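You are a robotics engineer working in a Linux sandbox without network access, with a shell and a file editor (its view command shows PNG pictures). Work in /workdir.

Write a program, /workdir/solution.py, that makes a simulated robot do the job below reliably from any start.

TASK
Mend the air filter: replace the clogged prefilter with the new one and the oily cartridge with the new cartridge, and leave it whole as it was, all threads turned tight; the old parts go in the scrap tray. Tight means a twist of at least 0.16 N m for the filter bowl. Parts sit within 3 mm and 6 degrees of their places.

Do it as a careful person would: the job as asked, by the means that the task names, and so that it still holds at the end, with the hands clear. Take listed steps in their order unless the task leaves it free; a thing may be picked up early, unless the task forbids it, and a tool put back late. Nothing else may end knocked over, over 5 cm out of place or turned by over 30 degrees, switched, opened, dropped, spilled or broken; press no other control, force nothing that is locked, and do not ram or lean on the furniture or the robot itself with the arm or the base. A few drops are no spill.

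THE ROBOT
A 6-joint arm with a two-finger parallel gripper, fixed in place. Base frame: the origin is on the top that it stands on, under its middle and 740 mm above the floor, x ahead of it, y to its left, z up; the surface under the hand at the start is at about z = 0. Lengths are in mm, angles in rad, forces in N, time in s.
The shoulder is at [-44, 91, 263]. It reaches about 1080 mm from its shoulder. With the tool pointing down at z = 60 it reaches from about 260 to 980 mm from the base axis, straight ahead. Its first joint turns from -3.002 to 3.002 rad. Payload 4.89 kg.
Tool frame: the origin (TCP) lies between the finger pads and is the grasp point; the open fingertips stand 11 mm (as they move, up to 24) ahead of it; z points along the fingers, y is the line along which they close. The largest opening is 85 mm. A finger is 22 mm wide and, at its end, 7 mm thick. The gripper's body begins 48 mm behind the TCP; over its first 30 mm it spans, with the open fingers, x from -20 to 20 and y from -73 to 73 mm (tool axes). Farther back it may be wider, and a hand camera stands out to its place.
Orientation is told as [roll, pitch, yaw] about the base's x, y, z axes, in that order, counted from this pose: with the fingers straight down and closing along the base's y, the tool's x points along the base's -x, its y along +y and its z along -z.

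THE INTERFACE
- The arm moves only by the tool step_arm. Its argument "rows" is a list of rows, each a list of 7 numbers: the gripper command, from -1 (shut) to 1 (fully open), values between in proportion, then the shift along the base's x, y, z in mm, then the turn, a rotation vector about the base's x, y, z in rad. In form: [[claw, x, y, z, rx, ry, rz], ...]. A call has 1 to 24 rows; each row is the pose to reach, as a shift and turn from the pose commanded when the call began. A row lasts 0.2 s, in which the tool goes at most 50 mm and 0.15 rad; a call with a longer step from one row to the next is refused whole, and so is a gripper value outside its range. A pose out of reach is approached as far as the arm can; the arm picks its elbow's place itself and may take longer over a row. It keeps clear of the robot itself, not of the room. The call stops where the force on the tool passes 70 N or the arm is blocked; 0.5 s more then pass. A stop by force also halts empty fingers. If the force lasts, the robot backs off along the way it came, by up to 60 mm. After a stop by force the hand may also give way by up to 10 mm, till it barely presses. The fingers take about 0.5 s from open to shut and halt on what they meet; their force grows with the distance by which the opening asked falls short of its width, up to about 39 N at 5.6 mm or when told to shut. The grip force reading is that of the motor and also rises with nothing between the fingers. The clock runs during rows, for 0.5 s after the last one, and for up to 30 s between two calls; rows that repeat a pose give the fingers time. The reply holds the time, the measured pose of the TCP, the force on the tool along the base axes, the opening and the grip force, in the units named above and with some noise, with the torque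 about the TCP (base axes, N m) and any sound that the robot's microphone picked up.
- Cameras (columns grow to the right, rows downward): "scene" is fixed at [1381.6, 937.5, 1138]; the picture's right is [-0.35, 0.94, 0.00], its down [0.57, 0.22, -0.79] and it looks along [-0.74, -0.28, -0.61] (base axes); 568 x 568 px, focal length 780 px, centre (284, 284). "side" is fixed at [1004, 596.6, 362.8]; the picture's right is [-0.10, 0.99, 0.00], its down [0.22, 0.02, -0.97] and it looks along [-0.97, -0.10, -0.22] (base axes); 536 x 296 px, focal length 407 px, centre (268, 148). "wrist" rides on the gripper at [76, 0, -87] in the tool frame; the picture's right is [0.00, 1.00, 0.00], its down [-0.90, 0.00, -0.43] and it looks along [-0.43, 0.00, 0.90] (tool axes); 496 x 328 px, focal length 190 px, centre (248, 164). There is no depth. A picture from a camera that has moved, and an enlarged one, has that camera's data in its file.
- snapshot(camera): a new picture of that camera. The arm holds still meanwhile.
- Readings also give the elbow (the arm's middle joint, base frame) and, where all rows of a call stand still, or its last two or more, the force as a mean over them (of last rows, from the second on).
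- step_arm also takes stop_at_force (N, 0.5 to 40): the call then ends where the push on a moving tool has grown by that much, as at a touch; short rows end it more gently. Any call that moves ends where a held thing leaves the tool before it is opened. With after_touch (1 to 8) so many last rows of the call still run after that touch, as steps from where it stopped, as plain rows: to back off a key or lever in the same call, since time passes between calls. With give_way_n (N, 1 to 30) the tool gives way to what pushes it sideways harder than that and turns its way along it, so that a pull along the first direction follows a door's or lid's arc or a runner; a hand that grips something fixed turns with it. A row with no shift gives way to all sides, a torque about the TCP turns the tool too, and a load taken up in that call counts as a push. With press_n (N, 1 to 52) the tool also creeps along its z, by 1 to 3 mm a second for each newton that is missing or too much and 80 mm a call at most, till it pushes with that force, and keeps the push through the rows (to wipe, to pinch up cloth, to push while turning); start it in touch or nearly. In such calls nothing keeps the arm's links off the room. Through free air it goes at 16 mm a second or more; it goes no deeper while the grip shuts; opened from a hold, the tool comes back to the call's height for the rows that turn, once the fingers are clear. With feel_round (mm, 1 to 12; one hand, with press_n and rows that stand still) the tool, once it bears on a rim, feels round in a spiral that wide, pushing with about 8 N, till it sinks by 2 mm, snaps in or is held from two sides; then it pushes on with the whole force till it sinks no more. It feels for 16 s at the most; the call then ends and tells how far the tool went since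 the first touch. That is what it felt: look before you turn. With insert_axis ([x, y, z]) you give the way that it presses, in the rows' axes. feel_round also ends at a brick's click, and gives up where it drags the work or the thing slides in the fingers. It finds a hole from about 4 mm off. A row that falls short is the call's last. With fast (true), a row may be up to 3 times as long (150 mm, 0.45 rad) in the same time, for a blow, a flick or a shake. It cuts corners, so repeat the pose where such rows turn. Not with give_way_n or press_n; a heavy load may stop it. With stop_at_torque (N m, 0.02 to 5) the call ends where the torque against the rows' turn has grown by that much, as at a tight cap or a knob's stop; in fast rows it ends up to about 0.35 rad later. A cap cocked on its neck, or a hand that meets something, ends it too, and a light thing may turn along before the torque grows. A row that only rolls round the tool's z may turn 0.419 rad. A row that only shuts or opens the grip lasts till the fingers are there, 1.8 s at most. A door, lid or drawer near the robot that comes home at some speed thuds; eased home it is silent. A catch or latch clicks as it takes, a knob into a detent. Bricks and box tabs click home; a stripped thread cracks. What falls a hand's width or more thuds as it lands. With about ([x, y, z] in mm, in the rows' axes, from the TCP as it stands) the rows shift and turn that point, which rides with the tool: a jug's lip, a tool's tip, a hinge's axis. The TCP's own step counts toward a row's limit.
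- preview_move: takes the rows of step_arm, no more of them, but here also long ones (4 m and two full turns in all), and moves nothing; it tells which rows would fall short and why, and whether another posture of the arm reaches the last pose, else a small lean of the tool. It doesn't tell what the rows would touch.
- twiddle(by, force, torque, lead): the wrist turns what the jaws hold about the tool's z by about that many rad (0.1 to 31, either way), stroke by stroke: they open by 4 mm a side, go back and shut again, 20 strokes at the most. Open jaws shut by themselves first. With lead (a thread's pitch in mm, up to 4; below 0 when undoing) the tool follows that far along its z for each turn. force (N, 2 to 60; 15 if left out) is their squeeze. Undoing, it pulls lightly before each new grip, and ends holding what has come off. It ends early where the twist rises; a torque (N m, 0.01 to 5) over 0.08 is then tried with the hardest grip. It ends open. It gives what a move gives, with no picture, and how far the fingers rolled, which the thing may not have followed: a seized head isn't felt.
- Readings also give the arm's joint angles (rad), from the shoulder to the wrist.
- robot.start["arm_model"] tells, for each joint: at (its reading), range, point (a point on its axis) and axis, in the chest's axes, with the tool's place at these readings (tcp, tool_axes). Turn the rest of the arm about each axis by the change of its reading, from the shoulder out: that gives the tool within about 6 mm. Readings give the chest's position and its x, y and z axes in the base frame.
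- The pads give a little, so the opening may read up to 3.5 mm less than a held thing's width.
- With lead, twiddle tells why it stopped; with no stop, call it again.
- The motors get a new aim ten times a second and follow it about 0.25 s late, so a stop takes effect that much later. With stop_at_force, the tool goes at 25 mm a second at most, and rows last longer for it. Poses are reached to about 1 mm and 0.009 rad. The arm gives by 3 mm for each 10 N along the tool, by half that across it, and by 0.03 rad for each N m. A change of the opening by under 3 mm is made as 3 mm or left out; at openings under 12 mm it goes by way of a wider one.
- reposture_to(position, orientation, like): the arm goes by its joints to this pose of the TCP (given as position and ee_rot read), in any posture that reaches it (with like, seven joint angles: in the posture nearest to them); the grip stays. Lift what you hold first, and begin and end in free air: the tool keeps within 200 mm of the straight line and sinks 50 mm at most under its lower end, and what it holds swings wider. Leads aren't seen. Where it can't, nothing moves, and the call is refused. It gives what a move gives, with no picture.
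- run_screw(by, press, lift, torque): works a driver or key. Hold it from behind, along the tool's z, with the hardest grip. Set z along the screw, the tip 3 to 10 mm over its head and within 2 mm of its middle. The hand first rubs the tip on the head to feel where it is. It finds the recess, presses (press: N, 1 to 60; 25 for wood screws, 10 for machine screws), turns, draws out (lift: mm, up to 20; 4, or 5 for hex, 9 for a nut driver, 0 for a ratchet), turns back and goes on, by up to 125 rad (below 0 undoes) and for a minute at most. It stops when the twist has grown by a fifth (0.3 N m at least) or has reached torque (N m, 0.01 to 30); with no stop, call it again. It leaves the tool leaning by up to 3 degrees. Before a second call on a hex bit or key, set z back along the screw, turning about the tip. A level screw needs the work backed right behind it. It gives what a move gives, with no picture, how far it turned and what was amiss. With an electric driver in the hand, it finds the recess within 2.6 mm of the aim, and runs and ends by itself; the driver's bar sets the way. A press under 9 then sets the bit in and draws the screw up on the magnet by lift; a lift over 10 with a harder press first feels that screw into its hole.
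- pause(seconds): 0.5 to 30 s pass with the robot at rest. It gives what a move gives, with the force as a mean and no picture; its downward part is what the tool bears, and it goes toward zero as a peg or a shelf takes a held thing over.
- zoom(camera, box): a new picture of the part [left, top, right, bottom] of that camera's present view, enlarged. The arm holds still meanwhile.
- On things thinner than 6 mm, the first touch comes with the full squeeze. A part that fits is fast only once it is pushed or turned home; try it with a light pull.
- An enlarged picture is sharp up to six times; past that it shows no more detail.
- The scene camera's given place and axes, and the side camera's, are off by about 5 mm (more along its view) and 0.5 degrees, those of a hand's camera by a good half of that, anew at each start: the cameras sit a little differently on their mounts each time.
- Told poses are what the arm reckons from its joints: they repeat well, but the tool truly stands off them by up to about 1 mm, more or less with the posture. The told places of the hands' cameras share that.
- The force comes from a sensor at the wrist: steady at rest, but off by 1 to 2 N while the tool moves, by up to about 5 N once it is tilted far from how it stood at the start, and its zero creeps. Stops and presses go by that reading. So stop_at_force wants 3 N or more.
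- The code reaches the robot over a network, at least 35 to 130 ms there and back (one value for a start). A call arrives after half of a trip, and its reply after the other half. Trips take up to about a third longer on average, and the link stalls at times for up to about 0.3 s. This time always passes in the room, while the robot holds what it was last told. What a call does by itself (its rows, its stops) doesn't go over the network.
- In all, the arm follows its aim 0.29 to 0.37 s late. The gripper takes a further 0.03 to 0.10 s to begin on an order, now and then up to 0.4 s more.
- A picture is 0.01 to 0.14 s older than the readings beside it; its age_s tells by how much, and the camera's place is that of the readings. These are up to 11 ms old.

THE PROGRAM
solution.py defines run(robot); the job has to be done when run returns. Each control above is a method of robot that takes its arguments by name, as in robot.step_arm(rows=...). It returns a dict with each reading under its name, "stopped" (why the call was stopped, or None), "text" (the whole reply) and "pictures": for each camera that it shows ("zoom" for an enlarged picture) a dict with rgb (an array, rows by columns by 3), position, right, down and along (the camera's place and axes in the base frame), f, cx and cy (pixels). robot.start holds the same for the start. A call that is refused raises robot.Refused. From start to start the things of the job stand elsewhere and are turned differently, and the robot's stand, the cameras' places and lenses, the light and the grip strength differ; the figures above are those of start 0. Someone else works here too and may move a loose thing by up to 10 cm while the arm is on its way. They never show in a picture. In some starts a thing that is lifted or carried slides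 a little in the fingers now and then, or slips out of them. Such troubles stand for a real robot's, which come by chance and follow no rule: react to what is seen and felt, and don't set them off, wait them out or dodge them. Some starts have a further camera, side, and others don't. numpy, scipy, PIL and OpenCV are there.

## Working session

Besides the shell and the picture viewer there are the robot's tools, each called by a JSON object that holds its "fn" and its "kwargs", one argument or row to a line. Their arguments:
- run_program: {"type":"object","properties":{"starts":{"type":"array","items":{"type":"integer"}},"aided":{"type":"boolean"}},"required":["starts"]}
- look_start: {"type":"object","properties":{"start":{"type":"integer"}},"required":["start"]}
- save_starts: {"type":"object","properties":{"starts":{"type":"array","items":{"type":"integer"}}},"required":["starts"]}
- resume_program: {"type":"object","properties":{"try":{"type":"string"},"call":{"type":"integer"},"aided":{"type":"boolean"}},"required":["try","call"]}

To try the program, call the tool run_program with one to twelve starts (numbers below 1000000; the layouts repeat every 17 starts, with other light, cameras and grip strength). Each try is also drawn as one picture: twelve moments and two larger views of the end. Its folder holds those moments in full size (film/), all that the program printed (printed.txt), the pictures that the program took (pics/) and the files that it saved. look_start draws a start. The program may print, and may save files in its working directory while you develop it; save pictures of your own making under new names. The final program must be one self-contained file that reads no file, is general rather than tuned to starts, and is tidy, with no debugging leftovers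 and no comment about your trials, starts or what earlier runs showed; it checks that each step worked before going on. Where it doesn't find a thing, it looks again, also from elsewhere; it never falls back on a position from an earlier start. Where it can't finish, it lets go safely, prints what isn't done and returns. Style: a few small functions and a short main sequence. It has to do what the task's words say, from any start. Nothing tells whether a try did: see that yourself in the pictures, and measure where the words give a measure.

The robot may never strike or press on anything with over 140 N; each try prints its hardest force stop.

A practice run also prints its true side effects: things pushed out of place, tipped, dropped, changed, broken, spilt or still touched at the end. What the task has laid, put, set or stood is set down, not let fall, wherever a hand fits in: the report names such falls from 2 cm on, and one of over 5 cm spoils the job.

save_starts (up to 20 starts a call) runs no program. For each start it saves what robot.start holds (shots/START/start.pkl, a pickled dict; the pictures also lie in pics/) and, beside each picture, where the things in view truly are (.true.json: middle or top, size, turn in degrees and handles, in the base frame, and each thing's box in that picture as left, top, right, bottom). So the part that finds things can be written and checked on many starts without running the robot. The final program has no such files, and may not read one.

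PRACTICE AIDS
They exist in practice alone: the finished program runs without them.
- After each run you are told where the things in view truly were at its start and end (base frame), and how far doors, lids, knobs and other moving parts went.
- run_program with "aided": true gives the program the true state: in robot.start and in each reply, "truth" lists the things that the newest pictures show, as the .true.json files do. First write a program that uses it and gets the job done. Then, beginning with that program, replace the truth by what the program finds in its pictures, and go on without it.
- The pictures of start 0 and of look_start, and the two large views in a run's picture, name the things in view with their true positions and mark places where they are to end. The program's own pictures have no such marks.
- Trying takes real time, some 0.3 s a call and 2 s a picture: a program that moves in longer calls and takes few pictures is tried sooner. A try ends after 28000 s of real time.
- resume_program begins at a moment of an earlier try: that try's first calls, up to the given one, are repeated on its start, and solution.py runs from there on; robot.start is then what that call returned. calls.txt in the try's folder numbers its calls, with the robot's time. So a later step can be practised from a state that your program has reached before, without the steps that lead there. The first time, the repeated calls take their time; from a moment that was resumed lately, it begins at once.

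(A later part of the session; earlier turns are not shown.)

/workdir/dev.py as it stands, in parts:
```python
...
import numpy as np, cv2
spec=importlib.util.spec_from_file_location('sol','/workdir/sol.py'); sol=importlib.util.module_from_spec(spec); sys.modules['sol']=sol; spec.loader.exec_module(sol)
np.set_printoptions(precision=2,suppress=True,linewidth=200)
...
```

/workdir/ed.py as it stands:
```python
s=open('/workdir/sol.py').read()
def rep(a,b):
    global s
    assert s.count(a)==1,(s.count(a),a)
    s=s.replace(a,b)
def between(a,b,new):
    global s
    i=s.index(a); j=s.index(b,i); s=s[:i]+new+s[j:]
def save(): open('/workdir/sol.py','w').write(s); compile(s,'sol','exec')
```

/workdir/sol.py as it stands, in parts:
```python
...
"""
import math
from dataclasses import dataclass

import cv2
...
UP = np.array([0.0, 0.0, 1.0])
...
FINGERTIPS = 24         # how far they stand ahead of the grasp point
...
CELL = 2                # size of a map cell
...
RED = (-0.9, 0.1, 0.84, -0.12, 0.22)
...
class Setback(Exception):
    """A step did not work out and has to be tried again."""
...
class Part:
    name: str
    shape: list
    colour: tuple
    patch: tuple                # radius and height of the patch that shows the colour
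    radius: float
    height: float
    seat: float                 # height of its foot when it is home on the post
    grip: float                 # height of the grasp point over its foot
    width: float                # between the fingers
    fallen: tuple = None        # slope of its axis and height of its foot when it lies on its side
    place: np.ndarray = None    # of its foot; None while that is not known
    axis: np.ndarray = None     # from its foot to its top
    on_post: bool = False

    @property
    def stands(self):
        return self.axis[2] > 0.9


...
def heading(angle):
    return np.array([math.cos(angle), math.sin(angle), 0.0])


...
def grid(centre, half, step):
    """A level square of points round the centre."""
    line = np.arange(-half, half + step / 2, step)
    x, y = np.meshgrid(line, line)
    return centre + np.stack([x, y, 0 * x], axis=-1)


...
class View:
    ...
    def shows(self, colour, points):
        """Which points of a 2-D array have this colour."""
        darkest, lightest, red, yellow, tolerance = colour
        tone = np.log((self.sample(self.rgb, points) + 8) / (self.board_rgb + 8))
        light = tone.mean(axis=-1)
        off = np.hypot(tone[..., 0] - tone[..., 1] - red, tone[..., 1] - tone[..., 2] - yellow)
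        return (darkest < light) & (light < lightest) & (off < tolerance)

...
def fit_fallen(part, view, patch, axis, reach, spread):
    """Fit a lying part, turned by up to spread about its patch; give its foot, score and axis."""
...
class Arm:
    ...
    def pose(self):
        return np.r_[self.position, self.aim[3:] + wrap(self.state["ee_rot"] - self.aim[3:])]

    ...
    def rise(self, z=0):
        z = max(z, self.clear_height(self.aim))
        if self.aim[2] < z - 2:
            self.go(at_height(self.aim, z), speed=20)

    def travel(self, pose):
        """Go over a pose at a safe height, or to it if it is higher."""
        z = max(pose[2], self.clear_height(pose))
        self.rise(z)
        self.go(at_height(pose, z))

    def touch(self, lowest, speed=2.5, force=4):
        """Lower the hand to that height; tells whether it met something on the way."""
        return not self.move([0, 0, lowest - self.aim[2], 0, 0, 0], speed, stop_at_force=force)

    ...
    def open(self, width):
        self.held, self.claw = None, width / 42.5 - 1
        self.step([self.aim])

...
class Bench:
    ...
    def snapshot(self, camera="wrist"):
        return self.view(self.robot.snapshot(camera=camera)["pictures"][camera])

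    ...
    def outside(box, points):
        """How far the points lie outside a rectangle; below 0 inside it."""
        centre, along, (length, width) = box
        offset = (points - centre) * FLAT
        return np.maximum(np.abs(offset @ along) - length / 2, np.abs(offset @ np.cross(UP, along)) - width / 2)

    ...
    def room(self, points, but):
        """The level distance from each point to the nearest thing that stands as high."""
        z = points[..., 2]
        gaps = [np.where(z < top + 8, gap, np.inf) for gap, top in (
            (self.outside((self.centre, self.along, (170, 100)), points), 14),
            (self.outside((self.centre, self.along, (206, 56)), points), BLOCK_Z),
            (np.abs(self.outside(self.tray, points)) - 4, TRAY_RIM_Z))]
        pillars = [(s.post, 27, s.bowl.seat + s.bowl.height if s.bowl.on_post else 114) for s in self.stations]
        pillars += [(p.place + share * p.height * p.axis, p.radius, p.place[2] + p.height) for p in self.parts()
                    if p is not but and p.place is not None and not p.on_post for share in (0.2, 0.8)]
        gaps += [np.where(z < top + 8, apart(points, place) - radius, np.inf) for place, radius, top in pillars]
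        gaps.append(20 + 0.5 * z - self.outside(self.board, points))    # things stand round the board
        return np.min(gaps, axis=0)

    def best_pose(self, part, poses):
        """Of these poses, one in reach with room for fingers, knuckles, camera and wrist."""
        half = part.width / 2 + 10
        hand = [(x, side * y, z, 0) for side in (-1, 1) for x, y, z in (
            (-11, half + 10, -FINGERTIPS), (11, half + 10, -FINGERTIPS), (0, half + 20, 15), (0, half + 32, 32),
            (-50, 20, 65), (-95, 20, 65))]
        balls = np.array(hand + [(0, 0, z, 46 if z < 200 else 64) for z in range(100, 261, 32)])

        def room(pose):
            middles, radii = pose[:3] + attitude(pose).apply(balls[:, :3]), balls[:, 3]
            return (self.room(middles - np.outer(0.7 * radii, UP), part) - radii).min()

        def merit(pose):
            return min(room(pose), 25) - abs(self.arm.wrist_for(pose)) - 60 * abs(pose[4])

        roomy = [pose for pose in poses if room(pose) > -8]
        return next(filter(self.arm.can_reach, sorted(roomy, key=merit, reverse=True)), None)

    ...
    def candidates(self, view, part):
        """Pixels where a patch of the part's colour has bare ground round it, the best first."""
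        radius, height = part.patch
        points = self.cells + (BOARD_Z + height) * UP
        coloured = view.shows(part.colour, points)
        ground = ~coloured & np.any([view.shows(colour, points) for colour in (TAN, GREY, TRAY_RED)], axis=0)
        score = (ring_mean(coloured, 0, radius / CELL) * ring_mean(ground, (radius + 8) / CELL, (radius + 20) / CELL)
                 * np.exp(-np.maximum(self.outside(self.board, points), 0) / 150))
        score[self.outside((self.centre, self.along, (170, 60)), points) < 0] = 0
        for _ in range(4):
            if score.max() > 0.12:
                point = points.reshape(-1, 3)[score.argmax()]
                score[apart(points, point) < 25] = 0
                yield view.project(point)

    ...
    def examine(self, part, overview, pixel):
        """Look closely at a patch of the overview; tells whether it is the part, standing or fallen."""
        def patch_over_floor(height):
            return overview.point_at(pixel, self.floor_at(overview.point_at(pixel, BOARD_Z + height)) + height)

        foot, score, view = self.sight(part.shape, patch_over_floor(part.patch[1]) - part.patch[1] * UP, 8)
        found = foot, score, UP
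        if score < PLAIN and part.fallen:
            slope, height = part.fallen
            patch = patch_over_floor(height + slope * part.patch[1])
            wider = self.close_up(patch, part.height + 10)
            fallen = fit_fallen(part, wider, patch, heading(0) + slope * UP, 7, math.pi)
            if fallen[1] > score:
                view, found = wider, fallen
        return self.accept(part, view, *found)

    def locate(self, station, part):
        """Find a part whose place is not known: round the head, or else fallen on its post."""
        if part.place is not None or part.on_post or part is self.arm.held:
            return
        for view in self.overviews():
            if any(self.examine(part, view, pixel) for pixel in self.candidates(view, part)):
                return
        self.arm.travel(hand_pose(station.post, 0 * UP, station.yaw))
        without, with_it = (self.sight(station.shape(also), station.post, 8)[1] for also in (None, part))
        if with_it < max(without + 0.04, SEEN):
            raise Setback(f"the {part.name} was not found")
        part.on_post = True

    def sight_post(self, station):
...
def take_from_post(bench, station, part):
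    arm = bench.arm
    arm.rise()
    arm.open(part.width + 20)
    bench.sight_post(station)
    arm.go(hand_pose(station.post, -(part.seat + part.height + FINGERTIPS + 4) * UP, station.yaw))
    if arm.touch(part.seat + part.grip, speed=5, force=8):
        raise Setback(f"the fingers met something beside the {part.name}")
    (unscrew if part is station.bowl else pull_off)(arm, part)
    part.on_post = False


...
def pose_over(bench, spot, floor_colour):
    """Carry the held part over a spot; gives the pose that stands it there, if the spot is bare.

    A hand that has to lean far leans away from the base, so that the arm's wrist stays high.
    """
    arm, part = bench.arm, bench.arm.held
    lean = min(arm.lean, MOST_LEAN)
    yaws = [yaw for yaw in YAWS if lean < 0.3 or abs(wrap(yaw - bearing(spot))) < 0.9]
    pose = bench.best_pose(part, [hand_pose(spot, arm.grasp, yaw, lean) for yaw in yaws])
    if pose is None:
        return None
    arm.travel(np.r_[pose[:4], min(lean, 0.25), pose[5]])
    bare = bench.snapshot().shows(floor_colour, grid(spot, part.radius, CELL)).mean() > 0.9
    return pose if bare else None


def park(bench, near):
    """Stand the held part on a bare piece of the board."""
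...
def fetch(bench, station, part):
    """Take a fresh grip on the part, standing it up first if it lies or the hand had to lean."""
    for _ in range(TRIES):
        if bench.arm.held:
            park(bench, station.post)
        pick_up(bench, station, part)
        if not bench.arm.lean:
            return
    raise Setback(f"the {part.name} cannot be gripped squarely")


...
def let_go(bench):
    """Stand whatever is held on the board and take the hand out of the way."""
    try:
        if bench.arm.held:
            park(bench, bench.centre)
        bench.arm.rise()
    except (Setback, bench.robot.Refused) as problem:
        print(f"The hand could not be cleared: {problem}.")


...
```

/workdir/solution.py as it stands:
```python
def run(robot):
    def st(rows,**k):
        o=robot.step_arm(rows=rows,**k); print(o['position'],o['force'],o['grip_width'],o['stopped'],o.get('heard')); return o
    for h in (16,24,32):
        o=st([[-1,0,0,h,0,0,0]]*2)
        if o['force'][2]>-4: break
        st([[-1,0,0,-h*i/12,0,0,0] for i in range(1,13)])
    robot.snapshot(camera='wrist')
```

```bash
cd /workdir && cp sol.py sol_v2.py && cat > /tmp/e1.py <<'EOF'
import sys; sys.path.insert(0,'/workdir')
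from ed import *
rep("""    on_post: bool = False

""","""    on_post: bool = False
    proud: float = 0.0          # how far it stands over its seat, having fallen onto the post

""")
rep("""        score[self.outside((self.centre, self.along, (170, 60)), points) < 0] = 0
""","""        score[self.outside((self.centre, self.along, (170, 60)), points) < 0] = 0
        if part.colour is RED:
            score[self.outside(self.tray, points) < 8] = 0
""")
rep("""            fallen = fit_fallen(part, wider, patch, heading(0) + slope * UP, 7, math.pi)
            if fallen[1] > score:
                view, found = wider, fallen
""","""            foot, lying, axis = fit_fallen(part, wider, patch, heading(0) + slope * UP, 7, math.pi)
            lying -= 0.05       # free to turn, the shape more easily meets edges by chance
            if lying > score:
                view, found = wider, (foot, lying, axis)
""")
rep("""            raise Setback(f"the {part.name} was not found")
        part.on_post = True
""","""            raise Setback(f"the {part.name} was not found")
        part.on_post, part.proud = True, 3.0
""")
rep("""    if arm.touch(part.seat + part.grip, speed=5, force=8):""","""    if arm.touch(part.seat + part.proud + part.grip, speed=5, force=8):""")
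rep("""    (unscrew if part is station.bowl else pull_off)(arm, part)
    part.on_post = False
""","""    (unscrew if part is station.bowl else pull_off)(arm, part)
    part.on_post, part.proud = False, 0.0
""")
rep("""    arm.travel(np.r_[pose[:4], min(lean, 0.25), pose[5]])
    bare = bench.snapshot().shows(floor_colour, grid(spot, part.radius, CELL)).mean() > 0.9
    return pose if bare else None
""","""    if lean > 0.3:
        return pose
    arm.travel(pose)
    bare = bench.snapshot().shows(floor_colour, grid(spot, part.radius, CELL)).mean() > 0.9
    return pose if bare else None
""")
rep("""        gaps.append(20 + 0.5 * z - self.outside(self.board, points))    # things stand round the board
""","""        margin = 20 if but.place is None else max(20, self.outside(self.board, but.place) + but.radius + 5)
        gaps.append(margin + 0.5 * z - self.outside(self.board, points))    # things stand round the board
""")
rep("""        roomy = [pose for pose in poses if room(pose) > -8]
""","""        roomy = [pose for pose in poses if room(pose) > (-8 if part is self.arm.held else -20)]
""")
rep("""    try:
        if bench.arm.held:
            park(bench, bench.centre)
        bench.arm.rise()
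""","""    arm = bench.arm
    try:
        if arm.held:
            with suppress(Setback):
                park(bench, bench.centre)
        if arm.held:
            arm.touch(FINGERTIPS, speed=5)
            arm.open(arm.held.width + 16)
        arm.rise()
""")
rep("""import math
from dataclasses""","""import math
from contextlib import suppress
from dataclasses""")
rep('''    """Stand whatever is held on the board and take the hand out of the way."""''','''    """Set down whatever is held, on the board if there is room, and take the hand out of the way."""''')
save()
EOF
python3 /tmp/e1.py && cp dev.py solution.py
```

```text
(no output)
```

{"fn": "run_program", "kwargs": {
  "starts": [29,30,31,32,33,34,35,36,37,38,39,40],
  "aided": true
}}

```text
start 29: the program ran to its end; ended at 223 s after 142 calls; force stops 0; side effects: none; picture: runs/022_start29/film.png
truly, at the start (base frame, mm): new prefilter middle [98.0, 365.0, 23.0], turned -78.0 degrees; new cartridge middle [33.0, 548.0, 23.0], turned -153.0 degrees; baffle middle [173.0, 475.0, 107.0], turned 45.0 degrees; filter bowl middle [173.0, 475.0, 104.0], turned 45.0 degrees; baffle middle [233.0, 534.0, 107.0], turned 45.0 degrees; filter bowl middle [233.0, 534.0, 104.0], turned 45.0 degrees; clogged prefilter middle [173.0, 475.0, 82.0], turned 45.0 degrees; oily cartridge middle [233.0, 534.0, 82.0], turned 45.0 degrees; f scrap top [277.0, 734.0, 10.0], turned 45.0 degrees; filter head middle [203.0, 504.0, 57.0], turned 45.0 degrees; air filter board middle [171.0, 536.0, 3.0], turned 45.0 degrees
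truly, at the end (base frame, mm): new prefilter middle [4.0, 372.0, 23.0], turned -83.0 degrees; new cartridge middle [33.0, 548.0, 23.0], turned -153.0 degrees; baffle middle [44.0, 424.0, 13.0], turned 79.0 degrees; filter bowl middle [109.0, 574.0, 54.0], turned 148.0 degrees; baffle middle [233.0, 534.0, 107.0], turned 45.0 degrees; filter bowl middle [233.0, 534.0, 104.0], turned 45.0 degrees; clogged prefilter middle [259.0, 714.0, 27.0], turned 45.0 degrees; oily cartridge middle [233.0, 534.0, 82.0], turned 45.0 degrees; f scrap top [277.0, 734.0, 10.0], turned 45.0 degrees; filter head middle [203.0, 504.0, 57.0], turned 45.0 degrees; air filter board middle [171.0, 536.0, 3.0], turned 45.0 degrees; pad box middle [-126.0, 119.0, 14.0], turned 133.0 degrees; air filter leaflet middle [19.0, 756.0, 133.0], turned 44.0 degrees
137 Trying again: the new prefilter is not where it was.
138 Trying again: the arm cannot reach that far.
139 Trying again: the arm cannot reach that far.
140 Trying again: the arm cannot reach that far.
141 Trying again: the arm cannot reach that far.
142 Stopped, because the arm cannot reach that far. Not done: replace the prefilter, replace the cartridge.
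calls 142 t 223.3

start 30: the program ran to its end; ended at 963 s after 588 calls; force stops 0; side effects: none; picture: runs/022_start30/film.png
truly, at the start (base frame, mm): new prefilter middle [646.0, -272.0, 23.0], turned -40.0 degrees; new cartridge middle [352.0, -354.0, 23.0], turned 69.0 degrees; baffle middle [392.0, -213.0, 107.0], turned 180.0 degrees; filter bowl middle [392.0, -213.0, 104.0], turned 180.0 degrees; baffle middle [308.0, -213.0, 107.0], turned 180.0 degrees; filter bowl middle [308.0, -213.0, 104.0], turned 180.0 degrees; clogged prefilter middle [392.0, -213.0, 82.0], turned 180.0 degrees; oily cartridge middle [308.0, -213.0, 82.0], turned 180.0 degrees; air filter leaflet middle [321.0, -525.0, 133.0], turned 178.0 degrees; filter head middle [350.0, -213.0, 57.0], turned 180.0 degrees; air filter board middle [350.0, -258.0, 3.0], turned 180.0 degrees; scrap tray middle [135.0, -323.0, 20.0], turned 180.0 degrees
truly, at the end (base frame, mm): new prefilter middle [394.0, -213.0, 82.0], turned 140.0 degrees; new cartridge middle [309.0, -212.0, 82.0], turned -12.0 degrees; baffle middle [393.0, -213.0, 107.0], turned 170.0 degrees; filter bowl middle [393.0, -213.0, 104.0], turned -26.0 degrees; baffle middle [309.0, -212.0, 107.0], turned 179.0 degrees; filter bowl middle [309.0, -212.0, 104.0], turned 176.0 degrees; clogged prefilter middle [163.0, -320.0, 27.0], turned 0.0 degrees; oily cartridge middle [118.0, -318.0, 27.0], turned 0.0 degrees; f scrap top [136.0, -323.0, 10.0], turned 180.0 degrees; filter head middle [351.0, -212.0, 57.0], turned 179.0 degrees; air filter board middle [351.0, -258.0, 3.0], turned 180.0 degrees; scrap tray middle [136.0, -323.0, 20.0], turned 180.0 degrees; air filter leaflet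 middle [321.0, -525.0, 133.0], turned 178.0 degrees
164 Trying again: the baffle missed the post.
456 Trying again: the new cartridge is not where it was.
calls 588 t 962.8

start 31: the program ran to its end; ended at 1059 s after 616 calls; force stops 0; side effects: none; picture: runs/022_start31/film.png
truly, at the start (base frame, mm): new prefilter middle [106.0, 399.0, 23.0], turned -131.0 degrees; new cartridge middle [122.0, 558.0, 23.0], turned -144.0 degrees; baffle middle [173.0, 474.0, 107.0], turned 45.0 degrees; filter bowl middle [173.0, 474.0, 104.0], turned 45.0 degrees; baffle middle [233.0, 534.0, 107.0], turned 45.0 degrees; filter bowl middle [233.0, 534.0, 104.0], turned 45.0 degrees; clogged prefilter middle [173.0, 474.0, 82.0], turned 45.0 degrees; oily cartridge middle [233.0, 534.0, 82.0], turned 45.0 degrees; f scrap top [277.0, 734.0, 10.0], turned 45.0 degrees
truly, at the end (base frame, mm): new prefilter middle [174.0, 475.0, 82.0], turned -131.0 degrees; new cartridge middle [235.0, 534.0, 82.0], turned 15.0 degrees; baffle middle [174.0, 475.0, 107.0], turned 45.0 degrees; filter bowl middle [174.0, 475.0, 104.0], turned -52.0 degrees; baffle middle [234.0, 534.0, 107.0], turned 44.0 degrees; filter bowl middle [234.0, 534.0, 104.0], turned 133.0 degrees; clogged prefilter middle [262.0, 713.0, 27.0], turned 46.0 degrees; oily cartridge middle [293.0, 745.0, 27.0], turned -135.0 degrees; f scrap top [278.0, 735.0, 10.0], turned 45.0 degrees; filter head middle [204.0, 505.0, 57.0], turned 45.0 degrees; air filter board middle [172.0, 536.0, 3.0], turned 45.0 degrees; scrap tray middle [278.0, 735.0, 20.0], turned 45.0 degrees; air filter leaflet middle [7.0, 753.0, 133.0], turned 45.0 degrees
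393 Trying again: the baffle missed the post.
420 Trying again: the baffle missed the post.
447 Trying again: the baffle missed the post.
474 Trying again: the baffle missed the post.
501 Trying again: the baffle missed the post.
calls 616 t 1058.9

start 32: the program ran to its end; ended at 865 s after 499 calls; force stops 0; side effects: none; picture: runs/022_start32/film.png
truly, at the start (base frame, mm): new prefilter middle [33.0, 375.0, 23.0], turned 151.0 degrees; new cartridge middle [47.0, 530.0, 23.0], turned 107.0 degrees; baffle middle [173.0, 475.0, 107.0], turned 45.0 degrees; filter bowl middle [173.0, 475.0, 104.0], turned 45.0 degrees; baffle middle [233.0, 534.0, 107.0], turned 45.0 degrees; filter bowl middle [233.0, 534.0, 104.0], turned 45.0 degrees; clogged prefilter middle [173.0, 475.0, 82.0], turned 45.0 degrees; oily cartridge middle [233.0, 534.0, 82.0], turned 45.0 degrees; f scrap top [277.0, 734.0, 10.0], turned 45.0 degrees; filter head middle [203.0, 504.0, 57.0], turned 45.0 degrees; air filter board middle [171.0, 536.0, 3.0], turned 45.0 degrees
truly, at the end (base frame, mm): new prefilter middle [174.0, 473.0, 82.0], turned 112.0 degrees; new cartridge middle [233.0, 533.0, 82.0], turned -115.0 degrees; baffle middle [174.0, 474.0, 107.0], turned 45.0 degrees; filter bowl middle [174.0, 474.0, 104.0], turned -51.0 degrees; baffle middle [234.0, 533.0, 107.0], turned 44.0 degrees; filter bowl middle [234.0, 533.0, 104.0], turned 128.0 degrees; clogged prefilter middle [262.0, 713.0, 27.0], turned 45.0 degrees; oily cartridge middle [293.0, 744.0, 27.0], turned -135.0 degrees; f scrap top [277.0, 734.0, 10.0], turned 45.0 degrees; filter head middle [204.0, 503.0, 57.0], turned 45.0 degrees; air filter board middle [171.0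, 536.0, 3.0], turned 45.0 degrees; scrap tray middle [277.0, 734.0, 20.0], turned 45.0 degrees; air filter leaflet middle [52.0, 793.0, 133.0], turned 42.0 degrees
calls 499 t 864.9

start 33: the program ran to its end; ended at 826 s after 495 calls; force stops 0; side effects: none; picture: runs/022_start33/film.png
truly, at the start (base frame, mm): new prefilter middle [121.0, 392.0, 23.0], turned -29.0 degrees; new cartridge middle [30.0, 406.0, 23.0], turned 128.0 degrees; baffle middle [173.0, 475.0, 107.0], turned 45.0 degrees; filter bowl middle [173.0, 475.0, 104.0], turned 45.0 degrees; baffle middle [233.0, 534.0, 107.0], turned 45.0 degrees; filter bowl middle [233.0, 534.0, 104.0], turned 45.0 degrees; clogged prefilter middle [173.0, 475.0, 82.0], turned 45.0 degrees; oily cartridge middle [233.0, 534.0, 82.0], turned 45.0 degrees; f scrap top [277.0, 734.0, 10.0], turned 45.0 degrees; air filter leaflet middle [-22.0, 718.0, 133.0], turned 42.0 degrees; filter head middle [203.0, 504.0, 57.0], turned 45.0 degrees; air filter board middle [171.0, 536.0, 3.0], turned 45.0 degrees
truly, at the end (base frame, mm): new prefilter middle [174.0, 474.0, 82.0], turned -29.0 degrees; new cartridge middle [233.0, 533.0, 82.0], turned -86.0 degrees; baffle middle [174.0, 474.0, 107.0], turned 45.0 degrees; filter bowl middle [174.0, 474.0, 104.0], turned -57.0 degrees; baffle middle [233.0, 534.0, 107.0], turned 71.0 degrees; filter bowl middle [233.0, 534.0, 104.0], turned 133.0 degrees; clogged prefilter middle [260.0, 713.0, 27.0], turned 45.0 degrees; oily cartridge middle [291.0, 745.0, 27.0], turned -135.0 degrees; f scrap top [277.0, 734.0, 10.0], turned 45.0 degrees; filter head middle [204.0, 504.0, 57.0], turned 45.0 degrees; air filter board middle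 [171.0, 536.0, 3.0], turned 45.0 degrees; scrap tray middle [277.0, 734.0, 20.0], turned 45.0 degrees; air filter leaflet middle [-22.0, 718.0, 133.0], turned 42.0 degrees
385 Trying again: the baffle is not where it was.
calls 495 t 826.2

start 34: the program ran to its end; ended at 865 s after 492 calls; force stops 0; side effects: none; picture: runs/022_start34/film.png
truly, at the start (base frame, mm): new prefilter middle [1.0, 368.0, 23.0], turned -68.0 degrees; new cartridge middle [146.0, 616.0, 23.0], turned -91.0 degrees; baffle middle [173.0, 474.0, 107.0], turned 45.0 degrees; filter bowl middle [173.0, 474.0, 104.0], turned 45.0 degrees; baffle middle [233.0, 534.0, 107.0], turned 45.0 degrees; filter bowl middle [233.0, 534.0, 104.0], turned 45.0 degrees; clogged prefilter middle [173.0, 474.0, 82.0], turned 45.0 degrees; oily cartridge middle [233.0, 534.0, 82.0], turned 45.0 degrees; f scrap top [277.0, 734.0, 10.0], turned 45.0 degrees; filter head middle [203.0, 504.0, 57.0], turned 45.0 degrees; air filter board middle [171.0, 536.0, 3.0], turned 45.0 degrees; air filter leaflet middle [-41.0, 712.0, 133.0], turned 45.0 degrees; scrap tray middle [277.0, 734.0, 20.0], turned 45.0 degrees
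truly, at the end (base frame, mm): new prefilter middle [174.0, 474.0, 82.0], turned -102.0 degrees; new cartridge middle [234.0, 533.0, 82.0], turned 67.0 degrees; baffle middle [174.0, 475.0, 107.0], turned 44.0 degrees; filter bowl middle [174.0, 475.0, 104.0], turned -51.0 degrees; baffle middle [234.0, 534.0, 107.0], turned 45.0 degrees; filter bowl middle [234.0, 534.0, 104.0], turned 133.0 degrees; clogged prefilter middle [260.0, 714.0, 27.0], turned 45.0 degrees; oily cartridge middle [291.0, 745.0, 27.0], turned -135.0 degrees; f scrap top [277.0, 734.0, 10.0], turned 45.0 degrees; filter head middle [204.0, 504.0, 57.0], turned 45.0 degrees; air filter board middle [171.0, 536.0, 3.0], turned 45.0 degrees; scrap tray middle [277.0, 734.0, 20.0], turned 45.0 degrees; air filter leaflet middle [-41.0, 712.0, 133.0], turned 45.0 degrees
calls 492 t 865.4

start 35: the program ran to its end; ended at 1064 s after 767 calls; force stops 0; side effects: none; picture: runs/022_start35/film.png
truly, at the start (base frame, mm): new prefilter middle [93.0, 412.0, 23.0], turned 158.0 degrees; new cartridge middle [53.0, 435.0, 23.0], turned -126.0 degrees; baffle middle [173.0, 475.0, 107.0], turned 45.0 degrees; filter bowl middle [173.0, 475.0, 104.0], turned 45.0 degrees; baffle middle [233.0, 534.0, 107.0], turned 45.0 degrees; filter bowl middle [233.0, 534.0, 104.0], turned 45.0 degrees; clogged prefilter middle [173.0, 475.0, 82.0], turned 45.0 degrees; oily cartridge middle [233.0, 534.0, 82.0], turned 45.0 degrees; f scrap top [277.0, 734.0, 10.0], turned 45.0 degrees; air filter leaflet middle [-75.0, 660.0, 133.0], turned 47.0 degrees
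truly, at the end (base frame, mm): new prefilter middle [175.0, 476.0, 82.0], turned -168.0 degrees; new cartridge middle [234.0, 535.0, 82.0], turned 30.0 degrees; baffle middle [175.0, 476.0, 107.0], turned 46.0 degrees; filter bowl middle [175.0, 476.0, 104.0], turned -51.0 degrees; baffle middle [234.0, 535.0, 107.0], turned 45.0 degrees; filter bowl middle [75.0, 647.0, 27.0], turned 5.0 degrees; clogged prefilter middle [260.0, 714.0, 27.0], turned 46.0 degrees; oily cartridge middle [292.0, 745.0, 27.0], turned -135.0 degrees; f scrap top [278.0, 735.0, 10.0], turned 45.0 degrees; filter head middle [205.0, 505.0, 57.0], turned 45.0 degrees; air filter board middle [172.0, 537.0, 3.0], turned 45.0 degrees; scrap tray middle [278.0, 735.0, 20.0], turned 45.0 degrees; air filter leaflet middle [-76.0, 661.0, 133.0], turned 48.0 degrees
410 Trying again: the bowl slipped out of the fingers.
481 Trying again: the bowl was not found.
552 Trying again: the bowl was not found.
623 Trying again: the bowl was not found.
696 Trying again: the bowl was not found.
767 Stopped, because the bowl was not found. Not done: replace the cartridge.
calls 767 t 1064.1

start 36: the program ran to its end; ended at 926 s after 545 calls; force stops 0; side effects: none; picture: runs/022_start36/film.png
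truly, at the start (base frame, mm): new prefilter middle [443.0, -296.0, 23.0], turned 140.0 degrees; new cartridge middle [381.0, -477.0, 23.0], turned 18.0 degrees; baffle middle [263.0, -508.0, 107.0], turned -90.0 degrees; filter bowl middle [263.0, -508.0, 104.0], turned -90.0 degrees; baffle middle [263.0, -592.0, 107.0], turned -90.0 degrees; filter bowl middle [263.0, -592.0, 104.0], turned -90.0 degrees; clogged prefilter middle [263.0, -508.0, 82.0], turned -90.0 degrees; oily cartridge middle [263.0, -592.0, 82.0], turned -90.0 degrees; f scrap top [373.0, -765.0, 10.0], turned -90.0 degrees; filter head middle [263.0, -550.0, 57.0], turned -90.0 degrees; air filter board middle [308.0, -550.0, 3.0], turned -90.0 degrees
truly, at the end (base frame, mm): new prefilter middle [263.0, -508.0, 82.0], turned 50.0 degrees; new cartridge middle [263.0, -591.0, 82.0], turned 170.0 degrees; baffle middle [263.0, -508.0, 107.0], turned -90.0 degrees; filter bowl middle [263.0, -508.0, 104.0], turned 176.0 degrees; baffle middle [263.0, -592.0, 107.0], turned -88.0 degrees; filter bowl middle [263.0, -592.0, 104.0], turned -3.0 degrees; clogged prefilter middle [371.0, -782.0, 27.0], turned -90.0 degrees; oily cartridge middle [371.0, -737.0, 27.0], turned 98.0 degrees; f scrap top [373.0, -765.0, 10.0], turned -90.0 degrees; filter head middle [263.0, -550.0, 57.0], turned -90.0 degrees; air filter board middle [308.0, -550.0, 3.0], turned -90.0 degrees; scrap tray middle [373.0, -765.0, 20.0], turned -90.0 degrees; air filter leaflet middle [569.0, -551.0, 133.0], turned -90.0 degrees
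156 Trying again: the new prefilter missed the post.
457 Trying again: the bowl slipped out of the fingers.
calls 545 t 925.7

start 37: the program ran to its end; ended at 223 s after 143 calls; force stops 0; side effects: none; picture: runs/022_start37/film.png
truly, at the start (base frame, mm): new prefilter middle [84.0, 364.0, 23.0], turned 95.0 degrees; new cartridge middle [16.0, 532.0, 23.0], turned 174.0 degrees; baffle middle [173.0, 475.0, 107.0], turned 45.0 degrees; filter bowl middle [173.0, 475.0, 104.0], turned 45.0 degrees; baffle middle [233.0, 534.0, 107.0], turned 45.0 degrees; filter bowl middle [233.0, 534.0, 104.0], turned 45.0 degrees; clogged prefilter middle [173.0, 475.0, 82.0], turned 45.0 degrees; oily cartridge middle [233.0, 534.0, 82.0], turned 45.0 degrees; f scrap top [277.0, 734.0, 10.0], turned 45.0 degrees; air filter leaflet middle [-3.0, 737.0, 133.0], turned 43.0 degrees; air filter board middle [171.0, 536.0, 3.0], turned 45.0 degrees; filter head middle [203.0, 504.0, 57.0], turned 45.0 degrees
truly, at the end (base frame, mm): new prefilter middle [5.0, 380.0, 23.0], turned 100.0 degrees; new cartridge middle [16.0, 532.0, 23.0], turned 174.0 degrees; baffle middle [39.0, 430.0, 13.0], turned 79.0 degrees; filter bowl middle [92.0, 556.0, 54.0], turned 146.0 degrees; baffle middle [233.0, 534.0, 107.0], turned 45.0 degrees; filter bowl middle [233.0, 534.0, 104.0], turned 45.0 degrees; clogged prefilter middle [260.0, 713.0, 27.0], turned 45.0 degrees; oily cartridge middle [233.0, 534.0, 82.0], turned 45.0 degrees; f scrap top [277.0, 734.0, 10.0], turned 45.0 degrees; filter head middle [203.0, 504.0, 57.0], turned 45.0 degrees; air filter board middle [171.0, 536.0, 3.0], turned 45.0 degrees; pad box middle [-126.0, 119.0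, 14.0], turned 133.0 degrees; air filter leaflet middle [-3.0, 737.0, 133.0], turned 43.0 degrees
138 Trying again: the new prefilter is not where it was.
139 Trying again: the arm cannot reach that far.
140 Trying again: the arm cannot reach that far.
141 Trying again: the arm cannot reach that far.
142 Trying again: the arm cannot reach that far.
143 Stopped, because the arm cannot reach that far. Not done: replace the prefilter, replace the cartridge.
calls 143 t 223.2

start 38: the program ran to its end; ended at 911 s after 550 calls; force stops 0; side effects: none; picture: runs/022_start38/film.png
truly, at the start (base frame, mm): new prefilter middle [64.0, 355.0, 23.0], turned 68.0 degrees; new cartridge middle [-74.0, 477.0, 23.0], turned 148.0 degrees; baffle middle [173.0, 475.0, 107.0], turned 45.0 degrees; filter bowl middle [173.0, 475.0, 104.0], turned 45.0 degrees; baffle middle [233.0, 534.0, 107.0], turned 45.0 degrees; filter bowl middle [233.0, 534.0, 104.0], turned 45.0 degrees; clogged prefilter middle [173.0, 475.0, 82.0], turned 45.0 degrees; oily cartridge middle [233.0, 534.0, 82.0], turned 45.0 degrees; f scrap top [277.0, 734.0, 10.0], turned 45.0 degrees; filter head middle [203.0, 504.0, 57.0], turned 45.0 degrees; air filter board middle [171.0, 536.0, 3.0], turned 45.0 degrees; air filter leaflet middle [-1.0, 751.0, 133.0], turned 45.0 degrees; scrap tray middle [277.0, 734.0, 20.0], turned 45.0 degrees
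truly, at the end (base frame, mm): new prefilter middle [174.0, 474.0, 82.0], turned 33.0 degrees; new cartridge middle [233.0, 534.0, 82.0], turned -119.0 degrees; baffle middle [174.0, 474.0, 107.0], turned 45.0 degrees; filter bowl middle [174.0, 474.0, 104.0], turned -51.0 degrees; baffle middle [85.0, 550.0, 13.0], turned -102.0 degrees; filter bowl middle [152.0, 617.0, 54.0], turned 150.0 degrees; clogged prefilter middle [261.0, 713.0, 27.0], turned 45.0 degrees; oily cartridge middle [292.0, 744.0, 27.0], turned -135.0 degrees; f scrap top [277.0, 734.0, 10.0], turned 45.0 degrees; filter head middle [203.0, 504.0, 57.0], turned 45.0 degrees; air filter board middle [171.0, 536.0, 3.0], turned 45.0 degrees; air filter leaflet middle [-1.0, 751.0, 133.0], turned 45.0 degrees; scrap tray middle [277.0, 734.0, 20.0], turned 45.0 degrees
405 Trying again: the baffle missed the post.
432 Trying again: the baffle missed the post.
459 Trying again: the baffle missed the post.
486 Trying again: the baffle missed the post.
513 Trying again: the baffle missed the post.
550 Stopped, because the baffle missed the post. Not done: replace the cartridge.
calls 550 t 911.3

start 39: the program ran to its end; ended at 823 s after 502 calls; force stops 0; side effects: none; picture: runs/022_start39/film.png
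truly, at the start (base frame, mm): new prefilter middle [127.0, 392.0, 23.0], turned 67.0 degrees; new cartridge middle [-2.0, 525.0, 23.0], turned -34.0 degrees; baffle middle [173.0, 474.0, 107.0], turned 45.0 degrees; filter bowl middle [173.0, 474.0, 104.0], turned 45.0 degrees; baffle middle [233.0, 534.0, 107.0], turned 45.0 degrees; filter bowl middle [233.0, 534.0, 104.0], turned 45.0 degrees; clogged prefilter middle [173.0, 474.0, 82.0], turned 45.0 degrees; oily cartridge middle [233.0, 534.0, 82.0], turned 45.0 degrees; f scrap top [277.0, 734.0, 10.0], turned 45.0 degrees; air filter leaflet middle [-18.0, 719.0, 133.0], turned 45.0 degrees; filter head middle [203.0, 504.0, 57.0], turned 45.0 degrees; air filter board middle [171.0, 536.0, 3.0], turned 45.0 degrees
truly, at the end (base frame, mm): new prefilter middle [173.0, 473.0, 82.0], turned 44.0 degrees; new cartridge middle [233.0, 533.0, 82.0], turned 111.0 degrees; baffle middle [173.0, 474.0, 107.0], turned 58.0 degrees; filter bowl middle [173.0, 474.0, 104.0], turned -56.0 degrees; baffle middle [233.0, 533.0, 107.0], turned 52.0 degrees; filter bowl middle [233.0, 533.0, 104.0], turned 129.0 degrees; clogged prefilter middle [260.0, 714.0, 27.0], turned 45.0 degrees; oily cartridge middle [292.0, 743.0, 27.0], turned -144.0 degrees; f scrap top [277.0, 734.0, 10.0], turned 45.0 degrees; filter head middle [203.0, 503.0, 57.0], turned 45.0 degrees; air filter board middle [171.0, 536.0, 3.0], turned 45.0 degrees; scrap tray middle [277.0, 734.0, 20.0], turned 45.0 degrees; air filter leaflet middle [-18.0, 719.0, 133.0], turned 45.0 degrees
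372 Trying again: the new cartridge is not where it was.
calls 502 t 822.9

start 40: the program ran to its end; ended at 965 s after 554 calls; force stops 0; side effects: none; picture: runs/022_start40/film.png
truly, at the start (base frame, mm): new prefilter middle [165.0, -322.0, 23.0], turned 88.0 degrees; new cartridge middle [354.0, -367.0, 23.0], turned 159.0 degrees; baffle middle [213.0, -458.0, 107.0], turned -90.0 degrees; filter bowl middle [213.0, -458.0, 104.0], turned -90.0 degrees; baffle middle [213.0, -542.0, 107.0], turned -90.0 degrees; filter bowl middle [213.0, -542.0, 104.0], turned -90.0 degrees; clogged prefilter middle [213.0, -458.0, 82.0], turned -90.0 degrees; oily cartridge middle [213.0, -542.0, 82.0], turned -90.0 degrees; f scrap top [323.0, -715.0, 10.0], turned -90.0 degrees; filter head middle [213.0, -500.0, 57.0], turned -90.0 degrees; air filter board middle [258.0, -500.0, 3.0], turned -90.0 degrees; scrap tray middle [323.0, -715.0, 20.0], turned -90.0 degrees; air filter leaflet middle [524.0, -494.0, 133.0], turned -89.0 degrees
truly, at the end (base frame, mm): new prefilter middle [213.0, -461.0, 82.0], turned 77.0 degrees; new cartridge middle [213.0, -545.0, 82.0], turned -43.0 degrees; baffle middle [213.0, -461.0, 107.0], turned -90.0 degrees; filter bowl middle [213.0, -461.0, 104.0], turned -172.0 degrees; baffle middle [213.0, -545.0, 107.0], turned -85.0 degrees; filter bowl middle [213.0, -545.0, 104.0], turned 4.0 degrees; clogged prefilter middle [321.0, -734.0, 27.0], turned -90.0 degrees; oily cartridge middle [320.0, -692.0, 27.0], turned 99.0 degrees; f scrap top [323.0, -716.0, 10.0], turned -90.0 degrees; filter head middle [213.0, -503.0, 57.0], turned -90.0 degrees; air filter board middle [258.0, -501.0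, 3.0], turned -90.0 degrees; scrap tray middle [323.0, -716.0, 20.0], turned -90.0 degrees; air filter leaflet middle [524.0, -494.0, 133.0], turned -89.0 degrees
406 Trying again: the baffle missed the post.
433 Trying again: the baffle missed the post.
calls 554 t 964.9
```

```bash
cd /workdir && echo "== 29"; tail -16 runs/022_start29/out.txt | cut -c1-260; echo "== 37"; tail -14 runs/022_start37/out.txt | cut -c1-260 | head -8
```

```text
== 29
132 M mount>fetch>pick_up>take_from_bench>open 1  t 211.4 [258.7, 712.6, 188.8] [0.0, 0.0, 0.78] F [0.7, 0.1, -0.4] T 0.0 w 45.9 j 0.337   
134 M mount>fetch>pick_up>take_from_bench>travel>go 13  t 214.8 [97.2, 364.3, 188.2] [-0.002, 0.005, 1.171] F [0.5, 0.6, 0.0] T 0.02 w 45.9 j -0.075   
135 S mount>fetch>pick_up>take_from_bench>confirm foot [ 97.1  364.24   6.  ] moved [0.05 0.15] score 0.72 ('new prefilter', array([-0.9 , -0.76]), 0)
136 M mount>fetch>pick_up>take_from_bench>go 6  t 216.8 [97.7, 364.3, 75.7] [0.002, 0.0, 1.18] F [0.4, 0.1, 0.6] T 0.02 w 45.9 j -0.087   
137 S mount>fetch>pick_up>take_from_bench>confirm foot [ 94.85 360.94   6.  ] moved [-2.25 -3.3 ] score 0.01 ('baffle', array([ 50.85, -63.06]), 0)
137 SAY Trying again: the new prefilter is not where it was.
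138 M mount>fetch>pick_up>locate>overviews>look_down_on>rise>go 17  t 219.7 [97.3, 363.7, 269.3] [0.002, 0.0, 1.18] F [0.6, 0.0, -0.4] T 0.0 w 45.9 j -0.087   SHORT
138 SAY Trying again: the arm cannot reach that far.
139 M mount>fetch>pick_up>locate>overviews>look_down_on>rise>go 7  t 220.6 [97.3, 363.7, 269.1] [0.002, 0.0, 1.18] F [0.5, 0.1, -0.5] T 0.0 w 45.9 j -0.087   SHORT
139 SAY Trying again: the arm cannot reach that far.
140 M mount>fetch>pick_up>locate>overviews>look_down_on>rise>go 7  t 221.5 [97.2, 363.7, 269.1] [0.002, 0.0, 1.18] F [0.4, 0.0, -0.4] T -0.01 w 45.9 j -0.087   SHORT
140 SAY Trying again: the arm cannot reach that far.
141 M mount>fetch>pick_up>locate>overviews>look_down_on>rise>go 7  t 222.4 [97.2, 363.7, 269.1] [0.002, 0.0, 1.18] F [0.5, 0.0, -0.3] T 0.01 w 45.9 j -0.087   SHORT
141 SAY Trying again: the arm cannot reach that far.
142 M mount>fetch>pick_up>locate>overviews>look_down_on>rise>go 7  t 223.3 [97.3, 363.7, 269.1] [0.002, 0.0, 1.18] F [0.7, -0.1, -0.4] T 0.0 w 45.9 j -0.087   SHORT
142 SAY Stopped, because the arm cannot reach that far. Not done: replace the prefilter, replace the cartridge.
== 37
136 S mount>fetch>pick_up>take_from_bench>confirm foot [ 83.98 364.     6.  ] moved [ 0.05 -0.7 ] score 0.70 ('new prefilter', array([-0.02,  0.  ]), 0)
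137 M mount>fetch>pick_up>take_from_bench>go 6  t 216.7 [83.4, 363.7, 76.2] [0.004, 0.004, 1.176] F [-0.6, 0.1, 0.3] T 0.01 w 45.5 j -0.049   
138 S mount>fetch>pick_up>take_from_bench>confirm foot [ 86.08 361.85   6.  ] moved [ 2.1  -2.15] score 0.04 ('baffle', array([ 47.08, -68.15]), 0)
138 SAY Trying again: the new prefilter is not where it was.
139 M mount>fetch>pick_up>locate>overviews>look_down_on>rise>go 17  t 219.7 [83.9, 364.1, 269.5] [0.004, 0.004, 1.176] F [-0.8, 0.0, -0.2] T 0.0 w 45.5 j -0.051   SHORT
139 SAY Trying again: the arm cannot reach that far.
140 M mount>fetch>pick_up>locate>overviews>look_down_on>rise>go 7  t 220.6 [84.0, 364.1, 269.4] [0.004, 0.004, 1.176] F [-0.7, -0.2, -0.3] T -0.01 w 45.5 j -0.051   SHORT
140 SAY Trying again: the arm cannot reach that far.
```

```bash
cd /workdir && echo "== 38"; awk '$1>=388 && $1<=434' runs/022_start38/out.txt | grep -E " S |touch|SAY|mount>go|close_on" | cut -c1-250; echo "== 31"; grep -E "snap_on>touch|mount>sight" runs/022_start31/out.txt | cut -c1-200 | tail -32
```

```text
== 38
392 S mount>fetch>pick_up>take_from_bench>confirm foot [334.27 612.51   6.  ] moved [0.7 0. ] score 0.58 ('baffle', array([1.27, 0.51]), 0)
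394 S mount>fetch>pick_up>take_from_bench>confirm foot [334.32 612.41   6.  ] moved [ 0.05 -0.1 ] score 0.53 ('baffle', array([1.32, 0.41]), 0)
396 M mount>fetch>pick_up>take_from_bench>touch 6 {'stop_at_force': 8} t 667.3 [334.2, 612.8, 34.2] [0.002, 0.002, 1.376] F [0.9, 0.8, 0.5] T -0.02 w 39.6 j -0.426   
397 M mount>fetch>pick_up>take_from_bench>close_on 1  t 668.4 [334.2, 612.8, 34.2] [0.002, 0.002, 1.376] F [0.4, 0.9, 0.5] T -0.01 w 20.8 j -0.426   
398 S mount>sight_held foot [334.82 612.46   6.  ] moved [0.5  0.05] score 0.38 ('baffle', array([0.82, 0.46]), 0)
402 S mount>sight_post foot [234.08 534.28   0.  ] moved [ 0.35 -0.05] score 0.68 ('baffle', array([0.08, 0.28]), 1)
403 S mount>sight_held foot [234.1  534.45 165.1 ] moved [ 0.3 -0.4] score 0.39 ('baffle', array([0.1 , 0.45]), 1)
404 M mount>go 5  t 679.1 [234.0, 533.4, 146.1] [-0.005, -0.002, -2.363] F [1.0, 0.4, -0.1] T -0.01 w 20.8 j -2.909   
405 M mount>snap_on>touch 16 {'stop_at_force': 4} t 682.0 [233.6, 533.8, 133.1] [-0.007, -0.002, -2.363] F [0.5, 0.6, -0.6] T 0.0 w 20.8 j -2.908 STOP stopped in row 12: the force on the tool changed by as much as was ask  
405 SAY Trying again: the baffle missed the post.
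413 M mount>fetch>park>set_down>touch 16 {'stop_at_force': 4} t 696.9 [333.3, 612.7, 34.3] [0.0, -0.004, 1.373] F [0.7, 0.5, 1.2] T -0.01 w 20.8 j -0.422 STOP stopped in row 12: the force on the tool changed by as much as was ask  
419 S mount>fetch>pick_up>take_from_bench>confirm foot [333.82 612.66   6.  ] moved [0.25 0.15] score 0.59 ('baffle', array([0.82, 0.66]), 0)
421 S mount>fetch>pick_up>take_from_bench>confirm foot [333.92 612.81   6.  ] moved [0.1  0.15] score 0.54 ('baffle', array([0.92, 0.81]), 0)
423 M mount>fetch>pick_up>take_from_bench>touch 6 {'stop_at_force': 8} t 709.5 [333.9, 613.4, 33.7] [-0.003, 0.004, 1.378] F [0.6, 0.8, -0.5] T -0.01 w 40.8 j -0.428   
424 M mount>fetch>pick_up>take_from_bench>close_on 1  t 710.6 [333.9, 613.3, 33.8] [-0.003, 0.004, 1.378] F [0.6, 0.7, -0.1] T -0.02 w 20.8 j -0.428   
425 S mount>sight_held foot [334.37 612.66   6.  ] moved [ 0.45 -0.15] score 0.39 ('baffle', array([0.37, 0.66]), 0)
429 S mount>sight_post foot [234.18 534.28   0.  ] moved [0.1 0. ] score 0.66 ('baffle', array([-0.82,  0.28]), 0)
430 S mount>sight_held foot [235.02 534.7  165.1 ] moved [0.6  0.45] score 0.43 ('baffle', array([0.02, 0.7 ]), 0)
431 M mount>go 5  t 721.3 [233.8, 533.7, 145.7] [0.0, 0.004, -2.36] F [0.2, 0.1, -0.3] T -0.01 w 20.8 j -2.908   
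432 M mount>snap_on>touch 16 {'stop_at_force': 4} t 724.1 [233.2, 533.8, 133.3] [0.0, 0.004, -2.36] F [-0.4, 0.3, 0.0] T -0.01 w 20.8 j -2.906 STOP stopped in row 11: the force on the tool changed by as much as was ask  
432 SAY Trying again: the baffle missed the post.
== 31
442 M mount>sight_post>travel>go 20  t 765.8 [234.0, 533.7, 192.9] [0.0, 0.0, -2.368] F [0.1, -0.4, -0.9] T -0.02 w 20.9 j -2.901   
443 M mount>sight_post>travel>go 2  t 767.0 [234.0, 533.7, 192.9] [0.0, 0.0, -2.36] F [0.0, -0.7, -0.2] T -0.02 w 20.9 j -2.909   
444 S mount>sight_post foot [233.45 533.72   0.  ] moved [-0.35 -0.15] score 0.59 ('new cartridge', array([-0.55, -0.28]), 0)
445 S mount>sight_held foot [233.9  533.54 164.5 ] moved [-0.2 -0.5] score 0.35 ('new cartridge', array([-0.1 , -0.46]), 0)
447 M mount>snap_on>touch 16 {'stop_at_force': 4} t 771.8 [233.1, 533.5, 133.6] [0.0, -0.002, -2.36] F [-0.8, -1.0, 0.5] T -0.01 w 20.9 j -2.908 STOP stopped in row 12: the force on the tool changed b
467 S mount>sight_held foot [329.95 616.01   6.  ] moved [0.5  0.05] score 0.34 ('baffle', array([0.95, 0.01]), 0)
468 M mount>sight_post>travel>rise>go 11  t 803.7 [329.2, 616.1, 192.9] [-0.002, -0.002, 1.375] F [0.1, -0.3, -0.2] T -0.01 w 20.9 j -0.415   
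469 M mount>sight_post>travel>go 20  t 808.4 [233.7, 533.8, 192.7] [-0.002, 0.002, -2.358] F [0.7, 0.1, 0.1] T -0.03 w 20.9 j -2.911   
470 M mount>sight_post>travel>go 2  t 809.6 [233.8, 533.9, 192.7] [-0.002, 0.002, -2.358] F [0.6, 0.0, 0.2] T -0.02 w 20.9 j -2.911   
471 S mount>sight_post foot [233.7  533.87   0.  ] moved [0.25 0.15] score 0.58 ('new cartridge', array([-0.3 , -0.13]), 0)
472 S mount>sight_held foot [234.05 533.78 164.6 ] moved [ 0.05 -0.65] score 0.35 ('new cartridge', array([ 0.05, -0.22]), 0)
474 M mount>snap_on>touch 16 {'stop_at_force': 4} t 814.3 [233.3, 533.9, 133.7] [-0.002, 0.0, -2.358] F [-0.4, -0.8, 0.2] T -0.01 w 20.9 j -2.909 STOP stopped in row 11: the force on the tool changed 
494 S mount>sight_held foot [330.2  615.91   6.  ] moved [ 0.25 -0.1 ] score 0.34 ('baffle', array([ 0.2 , -0.09]), 0)
495 M mount>sight_post>travel>rise>go 11  t 846.4 [329.7, 615.8, 192.7] [0.005, -0.002, 1.375] F [0.0, -0.3, -0.9] T -0.01 w 20.9 j -0.421   
496 M mount>sight_post>travel>go 20  t 851.1 [233.5, 533.8, 193.3] [-0.004, 0.001, -2.366] F [0.6, -0.1, -0.5] T -0.01 w 20.9 j -2.902   
497 M mount>sight_post>travel>go 2  t 852.2 [233.6, 533.9, 193.3] [-0.004, 0.001, -2.368] F [0.5, 0.5, -0.3] T -0.01 w 20.9 j -2.901   
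498 S mount>sight_post foot [233.7  533.82   0.  ] moved [-0.   -0.05] score 0.59 ('new cartridge', array([-0.3 , -0.18]), 0)
499 S mount>sight_held foot [233.8  533.85 165.5 ] moved [ 0.2 -0.2] score 0.36 ('new cartridge', array([-0.2 , -0.15]), 0)
501 M mount>snap_on>touch 16 {'stop_at_force': 4} t 857.0 [233.2, 533.8, 132.5] [-0.004, 0.0, -2.368] F [-0.2, -0.6, -0.5] T -0.02 w 20.9 j -2.901 STOP stopped in row 12: the force on the tool changed
521 S mount>sight_held foot [330.35 615.56   6.  ] moved [ 0.55 -0.1 ] score 0.35 ('baffle', array([0.35, 0.56]), 0)
522 M mount>sight_post>travel>rise>go 11  t 889.2 [329.6, 615.5, 193.1] [-0.002, 0.002, 1.376] F [0.0, 0.1, -0.9] T -0.03 w 20.9 j -0.417   
523 M mount>sight_post>travel>go 20  t 893.9 [234.0, 534.2, 192.5] [0.0, 0.0, -2.36] F [0.3, 0.2, 0.0] T -0.02 w 20.9 j -2.908   
524 M mount>sight_post>travel>go 2  t 895.1 [234.0, 534.2, 192.4] [0.0, 0.0, -2.361] F [0.2, 0.1, -0.1] T -0.02 w 20.9 j -2.908   
525 S mount>sight_post foot [233.65 533.72   0.  ] moved [-0.05 -0.1 ] score 0.60 ('new cartridge', array([-0.35, -0.28]), 0)
526 S mount>sight_held foot [234.15 534.03 164.2 ] moved [ 0.1  -0.35] score 0.34 ('new cartridge', array([0.15, 0.03]), 0)
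528 M mount>snap_on>touch 16 {'stop_at_force': 4} t 900.4 [232.8, 533.3, 128.7] [0.0, 0.0, -2.361] F [-0.7, 0.0, 0.7] T -0.02 w 20.9 j -2.906 STOP stopped in row 15: the force on the tool changed by a
543 S mount>sight_held foot [165.4  628.56   6.  ] moved [-0.05  0.2 ] score 0.61 ('filter bowl', array([ 0.4 , -0.44]), 0)
544 M mount>sight_post>travel>rise>go 11  t 927.9 [165.1, 628.3, 222.7] [0.0, 0.0, 1.178] F [0.1, -0.2, -1.2] T -0.04 w 46.3 j 0.014   
545 M mount>sight_post>travel>go 20  t 932.6 [234.2, 534.1, 222.7] [-0.002, 0.002, -2.361] F [-0.2, 0.2, -0.3] T -0.03 w 46.3 j -2.908   
546 M mount>sight_post>travel>go 3  t 933.9 [233.7, 533.4, 222.7] [-0.002, 0.002, -2.361] F [-0.2, 0.0, -0.6] T -0.02 w 46.3 j -2.908   
547 S mount>sight_post foot [233.65 533.92   0.  ] moved [-0.   0.2] score 0.45 ('new cartridge', array([-0.35, -0.08]), 0)
548 S mount>sight_held foot [233.54 533.14 165.  ] moved [ 0.15 -0.6 ] score 0.50 ('filter bowl', array([-0.46,  0.14]), 0)
```

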